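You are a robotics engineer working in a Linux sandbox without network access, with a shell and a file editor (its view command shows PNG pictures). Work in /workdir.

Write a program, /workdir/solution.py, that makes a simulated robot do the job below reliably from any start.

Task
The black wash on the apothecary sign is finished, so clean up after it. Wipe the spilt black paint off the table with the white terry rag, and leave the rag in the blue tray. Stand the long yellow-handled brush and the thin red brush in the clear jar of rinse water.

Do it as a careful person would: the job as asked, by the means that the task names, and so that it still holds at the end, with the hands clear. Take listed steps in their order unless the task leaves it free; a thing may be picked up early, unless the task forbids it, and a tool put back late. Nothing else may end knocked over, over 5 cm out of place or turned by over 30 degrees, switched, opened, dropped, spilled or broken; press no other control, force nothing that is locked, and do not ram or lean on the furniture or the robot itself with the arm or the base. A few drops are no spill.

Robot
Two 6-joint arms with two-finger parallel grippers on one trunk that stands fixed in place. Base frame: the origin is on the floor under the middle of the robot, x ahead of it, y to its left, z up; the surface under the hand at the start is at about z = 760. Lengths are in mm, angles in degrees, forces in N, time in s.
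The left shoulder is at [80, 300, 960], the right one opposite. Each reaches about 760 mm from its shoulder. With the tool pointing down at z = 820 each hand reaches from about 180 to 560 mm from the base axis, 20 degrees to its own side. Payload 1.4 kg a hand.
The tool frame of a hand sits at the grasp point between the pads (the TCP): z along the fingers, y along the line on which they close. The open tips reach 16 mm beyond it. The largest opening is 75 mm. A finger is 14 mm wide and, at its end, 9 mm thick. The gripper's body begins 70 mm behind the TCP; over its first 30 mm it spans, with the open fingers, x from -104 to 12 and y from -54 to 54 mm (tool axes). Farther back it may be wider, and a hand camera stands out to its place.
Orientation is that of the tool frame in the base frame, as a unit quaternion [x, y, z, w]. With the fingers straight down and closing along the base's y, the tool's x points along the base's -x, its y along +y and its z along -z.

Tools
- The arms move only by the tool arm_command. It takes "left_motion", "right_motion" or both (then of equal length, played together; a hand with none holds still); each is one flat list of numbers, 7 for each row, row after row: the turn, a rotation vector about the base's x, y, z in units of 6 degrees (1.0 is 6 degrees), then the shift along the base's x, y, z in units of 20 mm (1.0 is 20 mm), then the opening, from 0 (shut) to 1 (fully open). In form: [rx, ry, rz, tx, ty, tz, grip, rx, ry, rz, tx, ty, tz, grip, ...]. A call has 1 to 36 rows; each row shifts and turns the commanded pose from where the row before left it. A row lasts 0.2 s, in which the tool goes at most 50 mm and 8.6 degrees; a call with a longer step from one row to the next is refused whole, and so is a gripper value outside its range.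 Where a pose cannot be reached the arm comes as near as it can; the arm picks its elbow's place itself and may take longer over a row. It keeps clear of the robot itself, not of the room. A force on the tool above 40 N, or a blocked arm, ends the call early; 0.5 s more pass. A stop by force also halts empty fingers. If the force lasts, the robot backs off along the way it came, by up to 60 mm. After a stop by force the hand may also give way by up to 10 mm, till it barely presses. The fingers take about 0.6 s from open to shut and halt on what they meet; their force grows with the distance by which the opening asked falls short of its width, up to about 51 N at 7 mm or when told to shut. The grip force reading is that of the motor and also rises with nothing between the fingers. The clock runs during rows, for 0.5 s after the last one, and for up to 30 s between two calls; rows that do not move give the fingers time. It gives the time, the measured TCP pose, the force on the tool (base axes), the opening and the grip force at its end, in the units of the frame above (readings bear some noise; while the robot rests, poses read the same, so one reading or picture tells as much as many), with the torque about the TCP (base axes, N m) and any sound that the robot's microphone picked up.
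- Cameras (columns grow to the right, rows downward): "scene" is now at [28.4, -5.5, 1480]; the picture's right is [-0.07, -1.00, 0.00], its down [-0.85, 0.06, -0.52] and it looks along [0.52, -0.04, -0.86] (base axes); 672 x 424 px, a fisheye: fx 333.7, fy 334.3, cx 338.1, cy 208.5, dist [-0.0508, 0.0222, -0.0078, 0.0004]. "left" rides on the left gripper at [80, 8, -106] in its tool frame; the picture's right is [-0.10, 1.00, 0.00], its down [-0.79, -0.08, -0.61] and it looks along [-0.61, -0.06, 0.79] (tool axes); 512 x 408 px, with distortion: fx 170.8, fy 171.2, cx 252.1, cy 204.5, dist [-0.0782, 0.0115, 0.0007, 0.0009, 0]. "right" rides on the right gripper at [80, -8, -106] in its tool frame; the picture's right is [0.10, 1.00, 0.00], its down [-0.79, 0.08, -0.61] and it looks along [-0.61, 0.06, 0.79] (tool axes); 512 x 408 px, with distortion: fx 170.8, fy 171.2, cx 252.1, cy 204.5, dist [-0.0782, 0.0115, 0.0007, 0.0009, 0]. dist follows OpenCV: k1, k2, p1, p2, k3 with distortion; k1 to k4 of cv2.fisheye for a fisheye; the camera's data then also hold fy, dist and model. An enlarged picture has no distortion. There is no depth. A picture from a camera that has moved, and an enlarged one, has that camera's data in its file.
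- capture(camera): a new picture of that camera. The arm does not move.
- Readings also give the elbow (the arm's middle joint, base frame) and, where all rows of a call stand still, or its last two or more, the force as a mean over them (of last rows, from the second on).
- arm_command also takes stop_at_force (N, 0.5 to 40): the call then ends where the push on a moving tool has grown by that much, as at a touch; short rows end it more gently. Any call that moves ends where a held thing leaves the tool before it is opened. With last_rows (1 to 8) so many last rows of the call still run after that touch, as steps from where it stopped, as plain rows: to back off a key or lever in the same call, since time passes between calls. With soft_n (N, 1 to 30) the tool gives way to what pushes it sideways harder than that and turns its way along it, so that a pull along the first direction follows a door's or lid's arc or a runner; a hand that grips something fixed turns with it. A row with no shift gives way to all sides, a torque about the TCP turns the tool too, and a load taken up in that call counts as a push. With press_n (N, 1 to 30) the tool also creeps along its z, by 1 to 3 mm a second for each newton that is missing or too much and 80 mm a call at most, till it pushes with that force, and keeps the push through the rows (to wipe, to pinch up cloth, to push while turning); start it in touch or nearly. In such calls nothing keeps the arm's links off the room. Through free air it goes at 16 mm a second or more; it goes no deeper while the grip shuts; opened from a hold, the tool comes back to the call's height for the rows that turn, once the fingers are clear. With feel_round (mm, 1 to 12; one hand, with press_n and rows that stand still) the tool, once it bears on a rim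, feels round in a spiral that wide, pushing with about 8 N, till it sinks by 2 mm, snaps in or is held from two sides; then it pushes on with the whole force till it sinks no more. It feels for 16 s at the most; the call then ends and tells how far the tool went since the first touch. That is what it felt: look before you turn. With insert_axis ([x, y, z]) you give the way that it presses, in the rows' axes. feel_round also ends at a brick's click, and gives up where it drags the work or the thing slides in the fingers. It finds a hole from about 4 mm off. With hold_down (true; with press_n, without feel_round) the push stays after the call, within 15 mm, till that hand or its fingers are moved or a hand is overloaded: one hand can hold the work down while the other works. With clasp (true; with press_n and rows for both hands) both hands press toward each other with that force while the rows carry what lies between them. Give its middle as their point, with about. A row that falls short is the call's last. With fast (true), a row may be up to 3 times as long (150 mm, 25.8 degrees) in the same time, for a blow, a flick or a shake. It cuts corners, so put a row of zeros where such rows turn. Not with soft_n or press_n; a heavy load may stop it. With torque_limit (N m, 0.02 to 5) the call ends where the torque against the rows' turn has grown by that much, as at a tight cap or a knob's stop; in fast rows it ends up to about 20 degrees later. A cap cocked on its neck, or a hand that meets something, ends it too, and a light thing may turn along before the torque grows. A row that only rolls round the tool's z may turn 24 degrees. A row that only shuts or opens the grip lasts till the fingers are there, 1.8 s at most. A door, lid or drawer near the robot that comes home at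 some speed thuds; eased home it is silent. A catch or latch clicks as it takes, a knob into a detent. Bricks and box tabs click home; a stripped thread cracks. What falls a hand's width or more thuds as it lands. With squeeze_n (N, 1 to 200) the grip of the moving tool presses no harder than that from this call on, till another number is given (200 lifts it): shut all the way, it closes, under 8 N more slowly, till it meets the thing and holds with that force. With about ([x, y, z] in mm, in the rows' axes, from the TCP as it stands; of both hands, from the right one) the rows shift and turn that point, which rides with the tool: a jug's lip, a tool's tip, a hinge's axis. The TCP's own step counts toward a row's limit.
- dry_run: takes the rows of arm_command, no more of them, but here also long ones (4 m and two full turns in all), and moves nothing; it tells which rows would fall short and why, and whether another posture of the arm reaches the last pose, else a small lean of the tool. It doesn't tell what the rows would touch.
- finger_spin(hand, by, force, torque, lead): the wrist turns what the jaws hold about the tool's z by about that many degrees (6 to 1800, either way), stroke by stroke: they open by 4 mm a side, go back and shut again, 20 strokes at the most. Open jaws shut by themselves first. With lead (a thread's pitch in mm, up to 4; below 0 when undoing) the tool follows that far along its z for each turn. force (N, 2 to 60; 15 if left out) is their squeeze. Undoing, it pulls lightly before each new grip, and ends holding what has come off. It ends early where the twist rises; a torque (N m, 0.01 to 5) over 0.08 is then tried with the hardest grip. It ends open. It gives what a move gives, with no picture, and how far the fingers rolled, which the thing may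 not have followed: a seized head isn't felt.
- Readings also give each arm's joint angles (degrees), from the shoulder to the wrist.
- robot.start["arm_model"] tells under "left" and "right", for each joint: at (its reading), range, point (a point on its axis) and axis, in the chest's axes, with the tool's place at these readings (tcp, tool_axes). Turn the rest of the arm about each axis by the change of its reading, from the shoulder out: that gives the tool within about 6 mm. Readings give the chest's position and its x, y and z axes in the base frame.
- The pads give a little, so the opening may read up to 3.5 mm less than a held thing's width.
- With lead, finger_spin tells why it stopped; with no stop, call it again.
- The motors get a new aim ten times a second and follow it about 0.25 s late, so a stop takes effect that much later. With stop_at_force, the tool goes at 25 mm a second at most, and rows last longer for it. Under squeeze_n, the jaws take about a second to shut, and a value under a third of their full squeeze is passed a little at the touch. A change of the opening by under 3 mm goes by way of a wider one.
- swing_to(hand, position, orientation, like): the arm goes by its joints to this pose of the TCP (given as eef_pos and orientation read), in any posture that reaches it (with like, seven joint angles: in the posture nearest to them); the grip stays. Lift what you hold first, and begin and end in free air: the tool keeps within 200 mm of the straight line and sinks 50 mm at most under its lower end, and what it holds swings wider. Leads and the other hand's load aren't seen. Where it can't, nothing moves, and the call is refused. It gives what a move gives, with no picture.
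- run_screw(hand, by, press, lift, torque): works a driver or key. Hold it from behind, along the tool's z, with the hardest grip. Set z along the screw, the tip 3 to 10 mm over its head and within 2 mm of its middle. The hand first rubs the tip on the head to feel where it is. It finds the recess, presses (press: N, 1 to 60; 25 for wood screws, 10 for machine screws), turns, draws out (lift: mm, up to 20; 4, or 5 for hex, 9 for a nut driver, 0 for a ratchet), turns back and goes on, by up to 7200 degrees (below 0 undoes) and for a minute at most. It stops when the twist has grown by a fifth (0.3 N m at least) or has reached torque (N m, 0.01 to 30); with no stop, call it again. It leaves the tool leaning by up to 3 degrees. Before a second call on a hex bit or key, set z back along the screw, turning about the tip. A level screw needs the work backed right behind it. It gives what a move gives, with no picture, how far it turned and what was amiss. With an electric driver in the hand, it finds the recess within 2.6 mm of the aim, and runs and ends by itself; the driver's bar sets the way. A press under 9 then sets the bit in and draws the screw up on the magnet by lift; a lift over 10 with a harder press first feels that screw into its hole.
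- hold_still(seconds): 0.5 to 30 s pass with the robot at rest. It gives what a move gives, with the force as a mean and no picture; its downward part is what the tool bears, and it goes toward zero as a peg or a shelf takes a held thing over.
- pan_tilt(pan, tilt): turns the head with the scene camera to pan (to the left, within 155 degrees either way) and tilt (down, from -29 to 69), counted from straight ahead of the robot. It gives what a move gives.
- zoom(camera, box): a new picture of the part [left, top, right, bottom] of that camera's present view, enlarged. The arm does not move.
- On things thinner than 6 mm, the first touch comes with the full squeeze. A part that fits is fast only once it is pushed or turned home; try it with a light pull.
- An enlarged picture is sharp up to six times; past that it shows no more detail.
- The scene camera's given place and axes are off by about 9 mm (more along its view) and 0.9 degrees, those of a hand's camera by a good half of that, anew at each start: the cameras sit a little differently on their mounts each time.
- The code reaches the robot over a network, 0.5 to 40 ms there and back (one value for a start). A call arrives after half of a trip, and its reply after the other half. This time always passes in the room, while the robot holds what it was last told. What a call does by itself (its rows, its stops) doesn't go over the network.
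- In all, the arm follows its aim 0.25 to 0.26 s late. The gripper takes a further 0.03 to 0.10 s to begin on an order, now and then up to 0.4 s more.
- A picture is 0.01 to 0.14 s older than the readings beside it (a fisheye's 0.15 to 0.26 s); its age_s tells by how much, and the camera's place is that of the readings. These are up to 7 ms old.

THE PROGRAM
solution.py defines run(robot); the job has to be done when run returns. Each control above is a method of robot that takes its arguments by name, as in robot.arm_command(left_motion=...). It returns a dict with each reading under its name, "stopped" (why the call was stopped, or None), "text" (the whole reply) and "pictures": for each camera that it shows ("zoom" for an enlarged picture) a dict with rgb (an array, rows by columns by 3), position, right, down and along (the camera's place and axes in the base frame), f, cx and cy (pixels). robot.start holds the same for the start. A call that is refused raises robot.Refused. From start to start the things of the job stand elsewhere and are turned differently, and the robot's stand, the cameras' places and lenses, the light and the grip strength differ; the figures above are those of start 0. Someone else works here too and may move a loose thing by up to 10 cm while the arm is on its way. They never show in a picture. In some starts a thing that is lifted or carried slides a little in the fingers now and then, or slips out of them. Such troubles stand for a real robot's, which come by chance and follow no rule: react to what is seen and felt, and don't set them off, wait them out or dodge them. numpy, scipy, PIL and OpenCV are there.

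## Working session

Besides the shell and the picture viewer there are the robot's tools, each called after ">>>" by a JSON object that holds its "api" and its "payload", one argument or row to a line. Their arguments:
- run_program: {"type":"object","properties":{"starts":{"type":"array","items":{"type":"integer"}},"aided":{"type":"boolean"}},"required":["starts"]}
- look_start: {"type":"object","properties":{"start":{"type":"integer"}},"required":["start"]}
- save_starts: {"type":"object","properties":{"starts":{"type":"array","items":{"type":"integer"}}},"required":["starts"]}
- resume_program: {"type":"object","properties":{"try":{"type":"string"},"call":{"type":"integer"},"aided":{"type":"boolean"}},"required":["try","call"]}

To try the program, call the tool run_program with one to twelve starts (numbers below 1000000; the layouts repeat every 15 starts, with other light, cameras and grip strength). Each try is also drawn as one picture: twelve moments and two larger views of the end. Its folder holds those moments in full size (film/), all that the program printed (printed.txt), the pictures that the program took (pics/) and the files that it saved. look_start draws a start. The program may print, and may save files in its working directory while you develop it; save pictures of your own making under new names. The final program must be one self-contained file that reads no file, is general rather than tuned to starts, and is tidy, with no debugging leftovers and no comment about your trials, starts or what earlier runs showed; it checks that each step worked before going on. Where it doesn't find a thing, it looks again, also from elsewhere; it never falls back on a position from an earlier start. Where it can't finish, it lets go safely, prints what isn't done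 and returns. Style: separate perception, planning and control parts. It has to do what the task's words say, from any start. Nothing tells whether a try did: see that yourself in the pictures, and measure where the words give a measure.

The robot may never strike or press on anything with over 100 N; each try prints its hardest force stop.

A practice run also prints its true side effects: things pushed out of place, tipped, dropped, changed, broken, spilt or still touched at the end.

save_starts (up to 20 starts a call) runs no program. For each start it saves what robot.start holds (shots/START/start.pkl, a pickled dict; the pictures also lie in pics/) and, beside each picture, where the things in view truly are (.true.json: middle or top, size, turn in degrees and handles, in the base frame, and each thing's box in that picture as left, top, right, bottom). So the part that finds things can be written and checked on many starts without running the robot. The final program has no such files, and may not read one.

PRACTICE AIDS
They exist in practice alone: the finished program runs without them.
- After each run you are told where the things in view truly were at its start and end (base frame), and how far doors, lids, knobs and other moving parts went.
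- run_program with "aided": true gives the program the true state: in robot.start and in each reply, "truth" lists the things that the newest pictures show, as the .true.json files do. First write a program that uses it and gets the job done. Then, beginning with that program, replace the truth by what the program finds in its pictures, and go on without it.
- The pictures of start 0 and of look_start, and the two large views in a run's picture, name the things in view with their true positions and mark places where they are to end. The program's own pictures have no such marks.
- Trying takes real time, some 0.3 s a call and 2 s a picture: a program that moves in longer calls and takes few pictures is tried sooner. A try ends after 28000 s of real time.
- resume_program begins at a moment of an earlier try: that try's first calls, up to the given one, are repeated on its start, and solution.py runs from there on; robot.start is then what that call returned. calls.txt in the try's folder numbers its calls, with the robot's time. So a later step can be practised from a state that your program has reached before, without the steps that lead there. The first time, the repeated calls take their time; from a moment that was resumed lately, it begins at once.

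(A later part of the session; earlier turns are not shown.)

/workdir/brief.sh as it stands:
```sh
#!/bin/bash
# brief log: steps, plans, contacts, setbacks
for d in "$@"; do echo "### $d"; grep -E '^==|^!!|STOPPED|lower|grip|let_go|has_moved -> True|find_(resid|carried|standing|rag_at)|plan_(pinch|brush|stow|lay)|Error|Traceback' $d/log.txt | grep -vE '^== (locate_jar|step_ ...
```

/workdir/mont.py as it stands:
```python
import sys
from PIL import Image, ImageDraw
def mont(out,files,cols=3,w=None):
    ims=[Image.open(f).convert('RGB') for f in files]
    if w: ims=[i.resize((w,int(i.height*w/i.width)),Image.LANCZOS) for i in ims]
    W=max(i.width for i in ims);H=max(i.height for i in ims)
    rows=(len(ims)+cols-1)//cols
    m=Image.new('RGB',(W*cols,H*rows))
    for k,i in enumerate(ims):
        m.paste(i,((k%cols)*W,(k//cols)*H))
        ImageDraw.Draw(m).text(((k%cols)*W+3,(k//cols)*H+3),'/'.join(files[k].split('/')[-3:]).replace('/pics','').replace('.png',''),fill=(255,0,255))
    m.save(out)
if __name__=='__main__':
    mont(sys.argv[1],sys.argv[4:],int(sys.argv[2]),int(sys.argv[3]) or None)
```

```bash
cd /workdir && ./brief.sh runs/012_start12 runs/012_start3 runs/012_start7
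```

```text
### runs/012_start12
== work
== recover
== survey
== wipe
== take_rag
 plan_pinch -> Move(left cost 0.44 p [655.5 86.9 778.8] q [-21.7 76.7 32.1 35.9 11.8 -16. ])
 #23 t=30 left lower at [663.1 84.3 790. ] tipz 777.6 lag [11.6 -6.3 23.2] [-1.2 -3.6 -0.1] w 65.8
 #24 t=36 left grip at [663. 82.9 788.2] tipz 775.7 lag [11.5 -7.7 21.4] [-1.7 -3.3 -0.1] w 7.9
 #35 t=50 left lower at [508.3 -42.9 793. ] tipz 779.6 lag [10.5 -6.6 28.4] [-2.1 -2.4 0.5] w 7.1
 find_residue -> None
== stow_rag
 plan_stow -> Move(left cost 1.81 p [ 342.3 -159.7 806.1] q [-61.9 59.4 55.7 48. 22.7 -51.8])
 #49 t=79 left lower at [ 342.8 -160.8 816.7] tipz 802.6 lag [-1.3 -1.6 7.6] [-0.3 -0.2 -0.6] w 7.1
 #51 t=81 left let_go at [ 343.4 -160.6 814.8] tipz 800.7 lag [-0.7 -1.4 5.7] [-0.1 -0.1 -0.4] w 47.9
== survey
 find_rag_at_tray -> Patch([ 357.2 -164.3 760. ] az -39 n 3369)
 plan_brush yellow brush -> [Move(right cost 0.31 p [ 584.7 -370.8 775.7] q [-15.9 65.7 53.1 58.6 11.7 102.5]), None]
== take_brush yellow brush Move(right cost 0.31 p [ 584.7 -370.8 775.7] q [-15.9 65.7 53.1 58.6 11.7 102.5])
 #65 t=102 right lower at [ 575.5 -366.9 780. ] tipz 764.3 lag [ 0.3 -3.6 12.3] [-0.5 0. -0.2] w 33.2
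 #66 t=104 right grip at [ 581.6 -368.7 780.1] tipz 764.5 lag [ 6.4 -5.4 12.4] [-0.7 -1.5 -0.4] w 8.5
== stand_brush right
 find_carried_brush yellow brush -> Stick(tip [181.1 1.8 54.6] dir [98.3 -0.4 18.2] az -0 scale 1.0 match 1.00)
 find_carried_brush yellow brush -> Stick(tip [180.5 1.8 54.9] dir [98.3 -0.4 18.1] az -0 scale 1.0 match 1.00)
 #81 t=124 right lower at [ 499.2 -274.3 954.5] tipz 950.3 lag [0.7 0.9 8.5] [ 0.3 -1. 0.1] w 8.5
 #82 t=126 right let_go at [ 499.2 -274.3 955.2] tipz 951.0 lag [0.7 0.9 9.2] [ 0.4 -1.1 0.3] w 34.4
== survey
 find_standing_brush yellow brush -> Stick(tip [ 450. -271. 765.] dir [-55. -9.9 -82.9] az -170 scale 1.0 match 0.99)
 find_rag_at_tray -> Patch([ 357. -164.2 760. ] az -38 n 3366)
 plan_brush red brush -> [Move(left cost 0.00 p [425. 264.5 776. ] q [ -3.2 42.2 95.1 42.7 0. -20.3]), Move(left cost 2.80 p [401.1 38.9 776. ] q [-38.1 55.8 69.4 54.8 0.
== take_brush red brush Move(left cost 0.00 p [425. 264.5 776. ] q [ -3.2 42.2 95.1 42.7 0. -20.3])
 #97 t=146 left lower at [427.3 259.9 776.4] tipz 760.4 lag [ 2.7 0. 15.4] [ 0.1 -1. 0.2] w 33.6
 #99 t=150 left let_go at [426.6 264.7 776.5] tipz 760.5 lag [ 2. 4.8 15.5] [ 0.7 -0.4 0.4] w 33.7
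 #99 t=150 left grip at [426.6 264.7 776.5] tipz 760.5 lag [ 2. 4.8 15.5] [ 0.7 -0.4 0.4] w 33.7
!! setback in take_brush the fingers missed the red brush
!! setback in put_in_jar the fingers missed the red brush
== recover
 find_standing_brush yellow brush -> Stick(tip [ 450. -271. 765.] dir [-55. -9.9 -82.9] az -170 scale 1.0 match 0.99)
== survey
 find_standing_brush yellow brush -> Stick(tip [ 450. -271. 765.] dir [-55. -9.9 -82.9] az -170 scale 1.0 match 0.99)
 find_rag_at_tray -> Patch([ 357.1 -164.3 760. ] az -39 n 3368)
 plan_brush red brush -> [Move(left cost 0.00 p [440.5 319.9 776. ] q [ 3.9 45.4 89.2 45.4 0. -8. ]), Move(left cost 2.80 p [401.1 38.9 776. ] q [-38.1 55.8 69.4 54.8 0. 
== take_brush red brush Move(left cost 0.00 p [440.5 319.9 776. ] q [ 3.9 45.4 89.2 45.4 0. -8. ])
 #117 t=172 left lower at [443.1 317.5 776.7] tipz 760.7 lag [ 2.6 -0.1 8.7] [-0.1 -0.9 0.2] w 34.1
 #118 t=174 left grip at [444.4 314.1 776.3] tipz 760.3 lag [ 3.9 -3.5 8.3] [-0.8 -1.1 0.2] w 3.1
== lay_down left Move(left cost 2.80 p [401.1 38.9 776. ] q [-38.1 55.8 69.4 54.8 0. 6.9])
 #128 t=186 left lower at [403.8 37.5 774.5] tipz 758.5 lag [ 5.2 -3.6 15.5] [-0.8 -1.7 0.4] w 3.1
 #129 t=188 left let_go at [411.2 43.1 775.9] tipz 759.9 lag [12.6 2. 16.9] [ 0.1 -2.9 0.4] w 34.2
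== survey
 find_standing_brush red brush -> None
 find_standing_brush yellow brush -> Stick(tip [ 450. -271. 765.] dir [-55. -9.9 -82.9] az -170 scale 1.0 match 0.99)
 find_rag_at_tray -> Patch([ 357.2 -164.4 760. ] az -39 n 3359)
 plan_brush red brush -> [Move(right cost 0.14 p [408.6 51.6 775.8] q [ 53.4 66.7 50.4 65. -9.8 -77.7]), None]
== take_brush red brush Move(right cost 0.14 p [408.6 51.6 775.8] q [ 53.4 66.7 50.4 65. -9.8 -77.7])
 #143 t=211 right lower at [411.8 54.8 778.1] tipz 762.4 lag [ 0.9 3.8 10.3] [ 0.8 -0.3 0.1] w 34.4
 #144 t=213 right grip at [415.2 57.2 778.2] tipz 762.5 lag [ 4.3 6.2 10.4] [ 1.4 -1.3 0.1] w 3.4
== stand_brush right
 find_carried_brush red brush -> Stick(tip [129.3 4.6 49.4] dir [98.1 1.7 19.3] az 1 scale 1.0 match 0.97)
 find_carried_brush red brush -> Stick(tip [127. 7. 50.] dir [98.2 2.9 18.8] az 2 scale 1.0 match 0.98)
 #158 t=231 right lower at [ 489.5 -276.9 920.7] tipz 916.1 lag [1.4 0.8 2.5] [ 0.2 0.2 -0.2] w 3.4
 #159 t=232 right let_go at [ 489.7 -277.2 920.3] tipz 915.7 lag [1.6 0.5 2.1] [ 0.2 0.1 -0.1] w 22.4
== survey
 find_standing_brush red brush -> Stick(tip [ 522. -271. 765.] dir [ -8.7 -9.5 -99.2] az -133 scale 1.0 match 0.82)
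 find_standing_brush yellow brush -> Stick(tip [ 444. -265. 765.] dir [-57.4 -9.5 -81.4] az -171 scale 1.0 match 0.99)
 find_rag_at_tray -> Patch([ 357.2 -164.4 760. ] az -39 n 3358)
!! setback in take_brush no hand can get there
!! setback in put_in_jar no hand can get there
== recover
 find_standing_brush red brush -> Stick(tip [ 522. -271. 765.] dir [ -8.7 -9.5 -99.2] az -133 scale 1.0 match 0.83)
 find_standing_brush yellow brush -> Stick(tip [ 444. -265. 765.] dir [-57.4 -9.5 -81.4] az -171 scale 1.0 match 0.99)
== survey
 find_standing_brush red brush -> Stick(tip [ 522. -271. 765.] dir [ -8.7 -9.5 -99.2] az -133 scale 1.0 match 0.83)
 find_standing_brush yellow brush -> Stick(tip [ 444. -265. 765.] dir [-57.4 -9.5 -81.4] az -171 scale 1.0 match 0.99)
 find_rag_at_tray -> Patch([ 357. -164.3 760. ] az -39 n 3361)
!! setback in take_brush no hand can get there
!! setback in put_in_jar no hand can get there
== recover
 find_standing_brush red brush -> Stick(tip [ 522. -271. 765.] dir [ -8.7 -9.5 -99.2] az -133 scale 1.0 match 0.83)
 find_standing_brush yellow brush -> Stick(tip [ 444. -265. 765.] dir [-57.4 -9.5 -81.4] az -171 scale 1.0 match 0.99)
== survey
 find_standing_brush red brush -> Stick(tip [ 522. -271. 765.] dir [ -8.7 -9.5 -99.2] az -133 scale 1.0 match 0.83)
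 find_standing_brush yellow brush -> Stick(tip [ 444. -265. 765.] dir [-57.4 -9.5 -81.4] az -171 scale 1.0 match 0.99)
 find_rag_at_tray -> Patch([ 357. -164.3 760. ] az -38 n 3364)
!! setback in take_brush no hand can get there
!! setback in put_in_jar no hand can get there
== recover
 find_standing_brush red brush -> Stick(tip [ 522. -271. 765.] dir [ -8.7 -9.5 -99.2] az -133 scale 1.0 match 0.83)
 find_standing_brush yellow brush -> Stick(tip [ 444. -265. 765.] dir [-57.4 -9.5 -81.4] az -171 scale 1.0 match 0.99)
== survey
 find_standing_brush red brush -> Stick(tip [ 522. -271. 765.] dir [ -8.7 -9.5 -99.2] az -133 scale 1.0 match 0.82)
 find_standing_brush yellow brush -> Stick(tip [ 444. -265. 765.] dir [-57.4 -9.5 -81.4] az -171 scale 1.0 match 0.99)
 find_rag_at_tray -> Patch([ 357. -164.3 760. ] az -38 n 3361)
!! setback in take_brush no hand can get there
!! setback in put_in_jar no hand can get there
== recover
 find_standing_brush red brush -> Stick(tip [ 522. -271. 765.] dir [ -8.7 -9.5 -99.2] az -133 scale 1.0 match 0.83)
 find_standing_brush yellow brush -> Stick(tip [ 444. -265. 765.] dir [-57.4 -9.5 -81.4] az -171 scale 1.0 match 0.99)
== survey
 find_standing_brush red brush -> Stick(tip [ 522. -271. 765.] dir [ -8.7 -9.5 -99.2] az -133 scale 1.0 match 0.82)
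 find_standing_brush yellow brush -> Stick(tip [ 444. -265. 765.] dir [-57.4 -9.5 -81.4] az -171 scale 1.0 match 0.99)
 find_rag_at_tray -> Patch([ 357.2 -164.3 760. ] az -39 n 3363)
### runs/012_start3
== work
== recover
== survey
== wipe
== take_rag
 plan_pinch -> Move(left cost 0.00 p [395.2 518.9 782. ] q [33.8 44.9 87.8 43.3 0.6 -8. ])
 #24 t=27 left lower at [395.8 519.3 780.2] tipz 764.2 lag [ 3.6 2.3 17.2] [ 0.3 -1. -0.3] w 65.8
 #25 t=29 left grip at [397.3 520.4 780.5] tipz 764.6 lag [ 5.1 3.4 17.5] [ 0.6 -1.1 0. ] w 8.6
 #36 t=46 left lower at [380.8 312.7 784.8] tipz 768.8 lag [ 4.2 2.5 17.8] [ 0.6 -1.3 2.3] w 8.0
 find_residue -> None
== stow_rag
 plan_stow -> Move(left cost 1.25 p [321.1 116.9 808. ] q [-28.4 25. 115.3 39.3 0.9 -63.8])
 #51 t=78 left lower at [321.2 116.2 807.2] tipz 791.2 lag [ 0.2 -1.2 3.2] [-0.3 -0.4 -1.6] w 7.8
 #53 t=79 left let_go at [321.3 115.9 807.2] tipz 791.2 lag [ 0.3 -1.5 3.2] [-0.2 -0.4 -0.7] w 47.5
== survey
 find_rag_at_tray -> Patch([317. 121.2 760. ] az 29 n 3079)
 plan_brush yellow brush -> [Move(left cost 3.04 p [646.4 175.5 772.8] q [ -7.4 73.3 38.7 44.7 -29.3 62.2]), Move(left cost 1.82 p [350. 436.4 772.9] q [ 14.4 23.8 130.7 
== take_brush yellow brush Move(left cost 3.04 p [646.4 175.5 772.8] q [ -7.4 73.3 38.7 44.7 -29.3 62.2])
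 #68 t=100 left lower at [653.8 177.6 778. ] tipz 765.2 lag [ 3.7 0.7 20.2] [-0.2 -1. 0. ] w 34.0
 #69 t=101 left grip at [651.7 176.2 775.7] tipz 762.9 lag [ 1.6 -0.7 20.2] [-0.5 -0.3 0.3] w 8.3
== lay_down left Move(left cost 1.82 p [350. 436.4 772.9] q [ 14.4 23.8 130.7 15.3 34.7 -72.4])
 #78 t=117 left lower at [350.5 437.1 775.1] tipz 762.2 lag [ 2.9 -1.1 12.2] [ 0.2 -0.5 -0.4] w 8.4
 #79 t=119 left let_go at [350. 436.8 775.7] tipz 762.8 lag [ 2.4 -1.4 12.8] [ 0.1 -0.2 -0.4] w 34.2
== survey
 find_standing_brush yellow brush -> None
 find_rag_at_tray -> Patch([317.1 121.2 760. ] az 27 n 3062)
 plan_brush yellow brush -> [Move(left cost 0.00 p [337.7 446.9 776. ] q [ 34.4 30.3 116.4 33.3 0. -54.1]), None]
== take_brush yellow brush Move(left cost 0.00 p [337.7 446.9 776. ] q [ 34.4 30.3 116.4 33.3 0. -54.1])
 #93 t=135 left lower at [354.7 447.1 776. ] tipz 760.0 lag [0.9 0.2 8. ] [-0.2 -0.1 0.3] w 34.3
 #94 t=137 left grip at [347.8 446.8 775.5] tipz 759.5 lag [-6. -0.1 7.5] [-0.4 1.2 -0. ] w 8.1
== stand_brush left
 find_carried_brush yellow brush -> Stick(tip [174.7 -2.8 16.2] dir [100. 0.4 -2. ] az 0 scale 1.0 match 1.00)
 find_carried_brush yellow brush -> Stick(tip [176.9 -3.6 17.7] dir [100. 0.5 -2.1] az 0 scale 1.0 match 1.00)
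 #109 t=158 left lower at [564. 45.8 936.8] tipz 935.6 lag [ 1.8 -1.3 4.6] [ 0.1 -0.4 0.3] w 8.1
 #110 t=159 left let_go at [563.9 45.6 936.7] tipz 935.4 lag [ 1.7 -1.5 4.5] [ 0.2 -0.3 0.1] w 34.2
== survey
 find_standing_brush yellow brush -> Stick(tip [516. 62. 765.] dir [-35.6 44.1 -82.4] az 129 scale 1.0 match 0.96)
 find_rag_at_tray -> Patch([316.8 121.2 760. ] az 28 n 3082)
 plan_brush red brush -> [Move(left cost 0.08 p [256.6 471.1 775.8] q [ 44. 33. 115.2 41.6 -1.8 -10.5]), None]
== take_brush red brush Move(left cost 0.08 p [256.6 471.1 775.8] q [ 44. 33. 115.2 41.6 -1.8 -10.5])
 #124 t=176 left lower at [269.6 464.7 778.5] tipz 762.7 lag [ 2.3 2.6 10.7] [ 0.7 -0.3 0.3] w 34.2
 #125 t=178 left grip at [266.2 467.1 778.2] tipz 762.4 lag [-1.1 5. 10.4] [ 1.2 0.4 -0.1] w 3.3
== stand_brush left
 find_carried_brush red brush -> Stick(tip [135.1 -0. 42.2] dir [99.1 0.5 13.2] az 0 scale 1.0 match 0.97)
 find_carried_brush red brush -> Stick(tip [137.6 -1.2 43.9] dir [99.2 0.6 12.4] az 0 scale 1.0 match 0.98)
 #139 t=197 left lower at [551.5 44. 927.8] tipz 923.5 lag [ 2.8 -2.1 5.3] [ 0.1 -0.8 0.1] w 3.2
 #140 t=198 left let_go at [550.9 44.1 927.3] tipz 923.0 lag [ 2.2 -2. 4.8] [ 0. -0.6 0.2] w 22.4
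== survey
 find_standing_brush red brush -> Stick(tip [600. 32. 765.] dir [ 49.3 21.8 -84.2] az 24 scale 1.0 match 0.98)
 find_standing_brush yellow brush -> Stick(tip [522. 68. 765.] dir [-34.7 45.8 -81.8] az 127 scale 1.0 match 0.94)
 find_rag_at_tray -> Patch([316.9 121.2 760. ] az 27 n 3084)
### runs/012_start7
== work
== recover
== survey
== wipe
== take_rag
 plan_pinch -> Move(left cost 0.38 p [648.3 83.6 778.8] q [-22.1 73.2 39.2 32.1 11.2 -15.3])
 plan_pinch -> Move(right cost 7.19 p [622.8 54.5 777.7] q [33. 82.9 22.9 31.4 -4.2 4.5])
 #24 t=30 left lower at [653.9 81. 786.5] tipz 774.0 lag [11.3 -6.6 26.7] [-1.3 -3.5 -0. ] w 66.4
 #25 t=37 left grip at [656.3 79.3 785.3] tipz 772.8 lag [13.7 -8.3 25.5] [-1.7 -3.8 -0.3] w 8.6
 #36 t=50 left lower at [500.4 -48.4 787.6] tipz 773.7 lag [10.5 -8.5 22.5] [-2.2 -3.1 0.5] w 7.9
 find_residue -> None
== stow_rag
 plan_stow -> Move(left cost 1.58 p [331.8 -94.9 807.1] q [-54.8 46.6 78.5 37.9 -8.7 26.4])
 #52 t=80 left lower at [332.6 -97.6 805.5] tipz 790.4 lag [ 5.3 -3.2 9.4] [-1.2 -1.1 0.1] w 7.8
 #54 t=82 left let_go at [331.8 -96.5 803.3] tipz 788.2 lag [ 4.5 -2.1 7.2] [-1.2 -0.9 0. ] w 47.9
== survey
 find_rag_at_tray -> Patch([330.1 -92.9 760. ] az -108 n 2677)
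 plan_brush yellow brush -> [Move(right cost 0.34 p [ 571.1 -371. 775.7] q [-16.4 61.8 60.9 54.9 11.7 102.1]), None]
== take_brush yellow brush Move(right cost 0.34 p [ 571.1 -371. 775.7] q [-16.4 61.8 60.9 54.9 11.7 102.1])
 #65 t=100 right lower at [ 571.1 -372.3 777.7] tipz 762.0 lag [ 3.3 -3.8 -11. ] [-0.9 -1. -0.6] w 33.9
 #66 t=101 right grip at [ 568.2 -370.2 777.4] tipz 761.7 lag [ 0.4 -1.7 -11.3] [-0.3 -0.2 -0.3] w 7.5
== stand_brush right
 find_carried_brush yellow brush -> Stick(tip [194.6 5.5 46.9] dir [98.1 1.6 19.1] az 1 scale 1.0 match 0.99)
 find_carried_brush yellow brush -> Stick(tip [194.4 6.1 48.5] dir [98.1 1.7 19.2] az 1 scale 1.0 match 0.99)
 #77 t=117 right lower at [ 387.3 -275.6 960.6] tipz 956.1 lag [ -1.7 1.9 -24.1] [ 0.2 -0.3 -0.3] w 7.7
 #78 t=119 right let_go at [ 387.3 -275.9 959.9] tipz 955.3 lag [ -1.7 1.6 -24.8] [ 0.2 -0.1 -0.2] w 33.7
== survey
 find_standing_brush yellow brush -> Stick(tip [ 326. -260. 765.] dir [-57.8 0.2 -81.6] az 180 scale 1.0 match 0.98)
 find_rag_at_tray -> Patch([330.1 -92.5 760. ] az -107 n 2697)
 plan_brush red brush -> [Move(left cost 0.00 p [501.7 146.2 776. ] q [-23.8 60. 61.2 58.8 0. 58.2]), None]
== take_brush red brush Move(left cost 0.00 p [501.7 146.2 776. ] q [-23.8 60. 61.2 58.8 0. 58.2])
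 #93 t=140 left lower at [497.9 145. 776.7] tipz 760.7 lag [ 2.2 -0.8 15.7] [-0. -0.8 0. ] w 34.1
 #94 t=142 left grip at [502. 144.5 776.9] tipz 760.9 lag [ 6.3 -1.3 15.9] [-0.1 -1.8 0. ] w 3.3
== stand_brush left
 find_carried_brush red brush -> Stick(tip [156.8 13.9 10.3] dir [99.7 7. 1.2] az 4 scale 1.0 match 0.97)
 find_carried_brush red brush -> Stick(tip [157.2 16.6 10.3] dir [99.6 8.6 0.7] az 5 scale 1.0 match 0.99)
 #107 t=160 left lower at [ 379.9 -269.3 941.9] tipz 940.1 lag [-1.3 -1.1 8.8] [-0.3 -0.6 0.1] w 3.3
 #108 t=162 left let_go at [ 380.9 -269.2 943.2] tipz 941.6 lag [-0.3 -1. 10.1] [-0.9 -0.8 0.1] w 22.2
== survey
 find_standing_brush red brush -> Stick(tip [ 369. -260. 765.] dir [-19.7 30.9 -93. ] az 123 scale 1.0 match 0.99)
 find_standing_brush yellow brush -> Stick(tip [ 327. -260. 765.] dir [-57.6 -1.7 -81.7] az -178 scale 1.0 match 0.96)
 find_rag_at_tray -> Patch([330.1 -92.8 760. ] az -108 n 2685)
```

View /workdir/runs/012_start12/film.png

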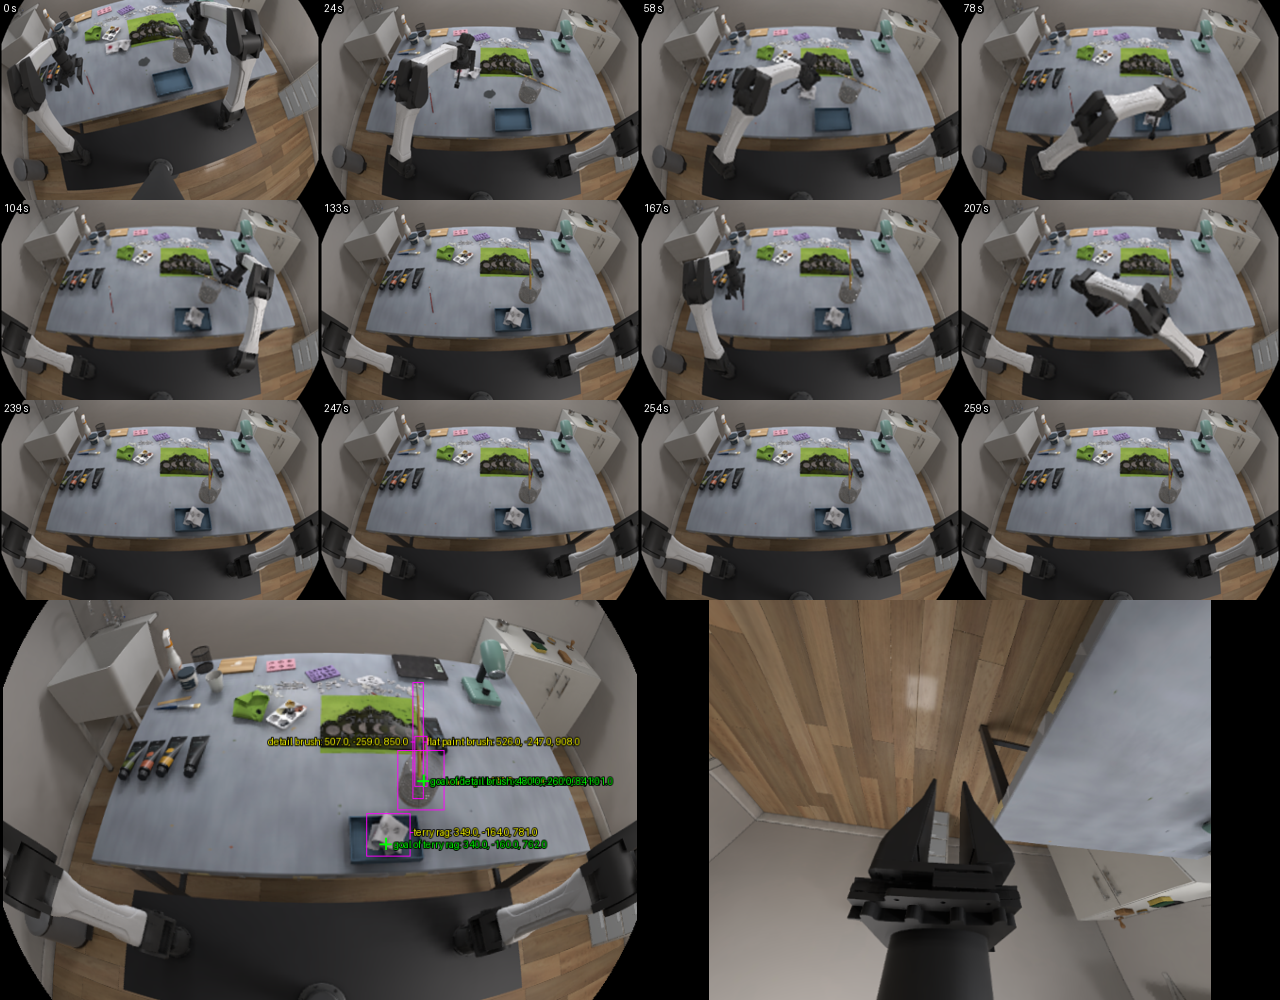

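```bash
cd /workdir && head -24 runs/012_start7/log.txt | cut -c1-260 | grep -v truth; grep -h 'text:' runs/012_*/log.txt | sort | uniq -c | cut -c1-260; sed -n '/== take_brush red/,/setback/p' runs/012_start12/log.txt | head -14 | cut -c1-200; grep 'find_lying_brush red' runs/012_start12/log.txt | tail -1; ls runs/012_start12/pics/*.png | tail -4
```

```text
== work
== recover
  #3 t=5 left glide at [396.4 299.3 959. ] tipz 943.0 lag [-1.4 -0.6 -5.8] [ 0.   0.9 -0.2] w 75.0 F [0.3, 0.4, -2.2]
  #4 t=7 right glide at [ 495.8 -297.8  929.4] tipz 913.4 lag [ -0.2   1.5 -24.2] [ 0.  -0.7  0.2] w 74.9 F [10.9, -0.4, 2.8]
  #5 capture {'camera': 'scene'}
  #6 zoom {'camera': 'scene', 'box': [102, 91, 366, 355]}
  #7 zoom {'camera': 'scene', 'box': [309, 91, 573, 355]}
== locate_jar [., .]
    jar_guesses -> [[ 375. -267.  760.]]
  #8 zoom {'camera': 'scene', 'box': [399, 177, 506, 283]}
    fit_jar -> [ 374. -266.  760.]
== survey
    plan_route -> array(2, 6)
  #9 t=11 left travel at [ 85.2 604.7 948. ] tipz 932.1 lag [-1.5 -0.6 -0.5] [-0.5  0.4 -0. ] w 75.0 F [0.0, 3.5, 0.7]
    plan_route -> array(2, 6)
  #10 t=15 right travel at [  84.6 -604.3  922.1] tipz 906.3 lag [ -2.1   1.  -26.4] [0.  0.2 0.2] w 74.9 F [0.6, -3.6, 0.7]
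  #11 capture {'camera': 'scene'}
  #12 zoom {'camera': 'scene', 'box': [102, 91, 366, 355]}
  #13 zoom {'camera': 'scene', 'box': [309, 91, 573, 355]}
== take_brush red brush Move(left cost 0.00 p [425.  264.5 776. ] q [ -3.2  42.2  95.1  42.7   0.  -20.3])
    plan_route -> array(3, 6)
  #89 t=141 left travel at [423.6 265.  834.2] tipz 818.2 lag [-1.4  0.5  3.2] [ 0.5 -0.  -0.1] w 33.7 F [-4.2, 0.8, 1.1]
  #90 capture {'camera': 'scene'}
    has_moved -> False
    has_moved -> False
  #91 capture {'camera': 'left'}
    find_handle red brush Stick(tip [563.5 307.3 763. ] dir [95.5 29.5  0. ] az 17 scale 1.02 match 0.98) -> [[426.6 260.3 763. ], [0.9 0.4 0. ]]
     truth detail brush {'centre': [487.0, 328.0, 763.0], 'yaw': 12.0, 'tilt': 0, 'foot_top_z': [760.0, 766.0]}
  #92 t=143 left glide at [429.5 261.1 801.2] tipz 785.2 lag [2.9 0.8 5.2] [ 0.1 -0.7 -0.3] w 33.7 F [0.0, 0.3, 2.7]
  #97 t=146 left lower at [427.3 259.9 776.4] tipz 760.4 lag [ 2.7  0.  15.4] [ 0.1 -1.   0.2] w 33.6 F [-4.2, -0.3, 7.9]
  #99 t=150 left let_go at [426.6 264.7 776.5] tipz 760.5 lag [ 2.   4.8 15.5] [ 0.7 -0.4  0.4] w 33.7 F [-1.7, 1.6, 6.8]
  #99 t=150 left grip at [426.6 264.7 776.5] tipz 760.5 lag [ 2.   4.8 15.5] [ 0.7 -0.4  0.4] w 33.7 F [-1.7, 1.6, 6.8]
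!! setback in take_brush the fingers missed the red brush
    find_lying_brush red brush -> Stick(tip [ 756.1 -352.2  763. ] dir [ 94.5 -32.7   0. ] az -19 scale 0.96 match 0.88)
runs/012_start12/pics/219_scene.png
runs/012_start12/pics/220_zoom.png
runs/012_start12/pics/221_zoom.png
runs/012_start12/pics/222_zoom.png
```

```bash
cd /workdir && python mont.py view/a.png 3 560 $(for s in 12 3 7; do ls runs/012_start$s/pics/*zoom.png | tail -1; done) $(for s in 12 3 7; do ls runs/012_start$s/pics/*zoom.png | tail -$([ $s = 3 ] && echo 3 || echo 2) | head -1; done)
```

```text
(no output)
```

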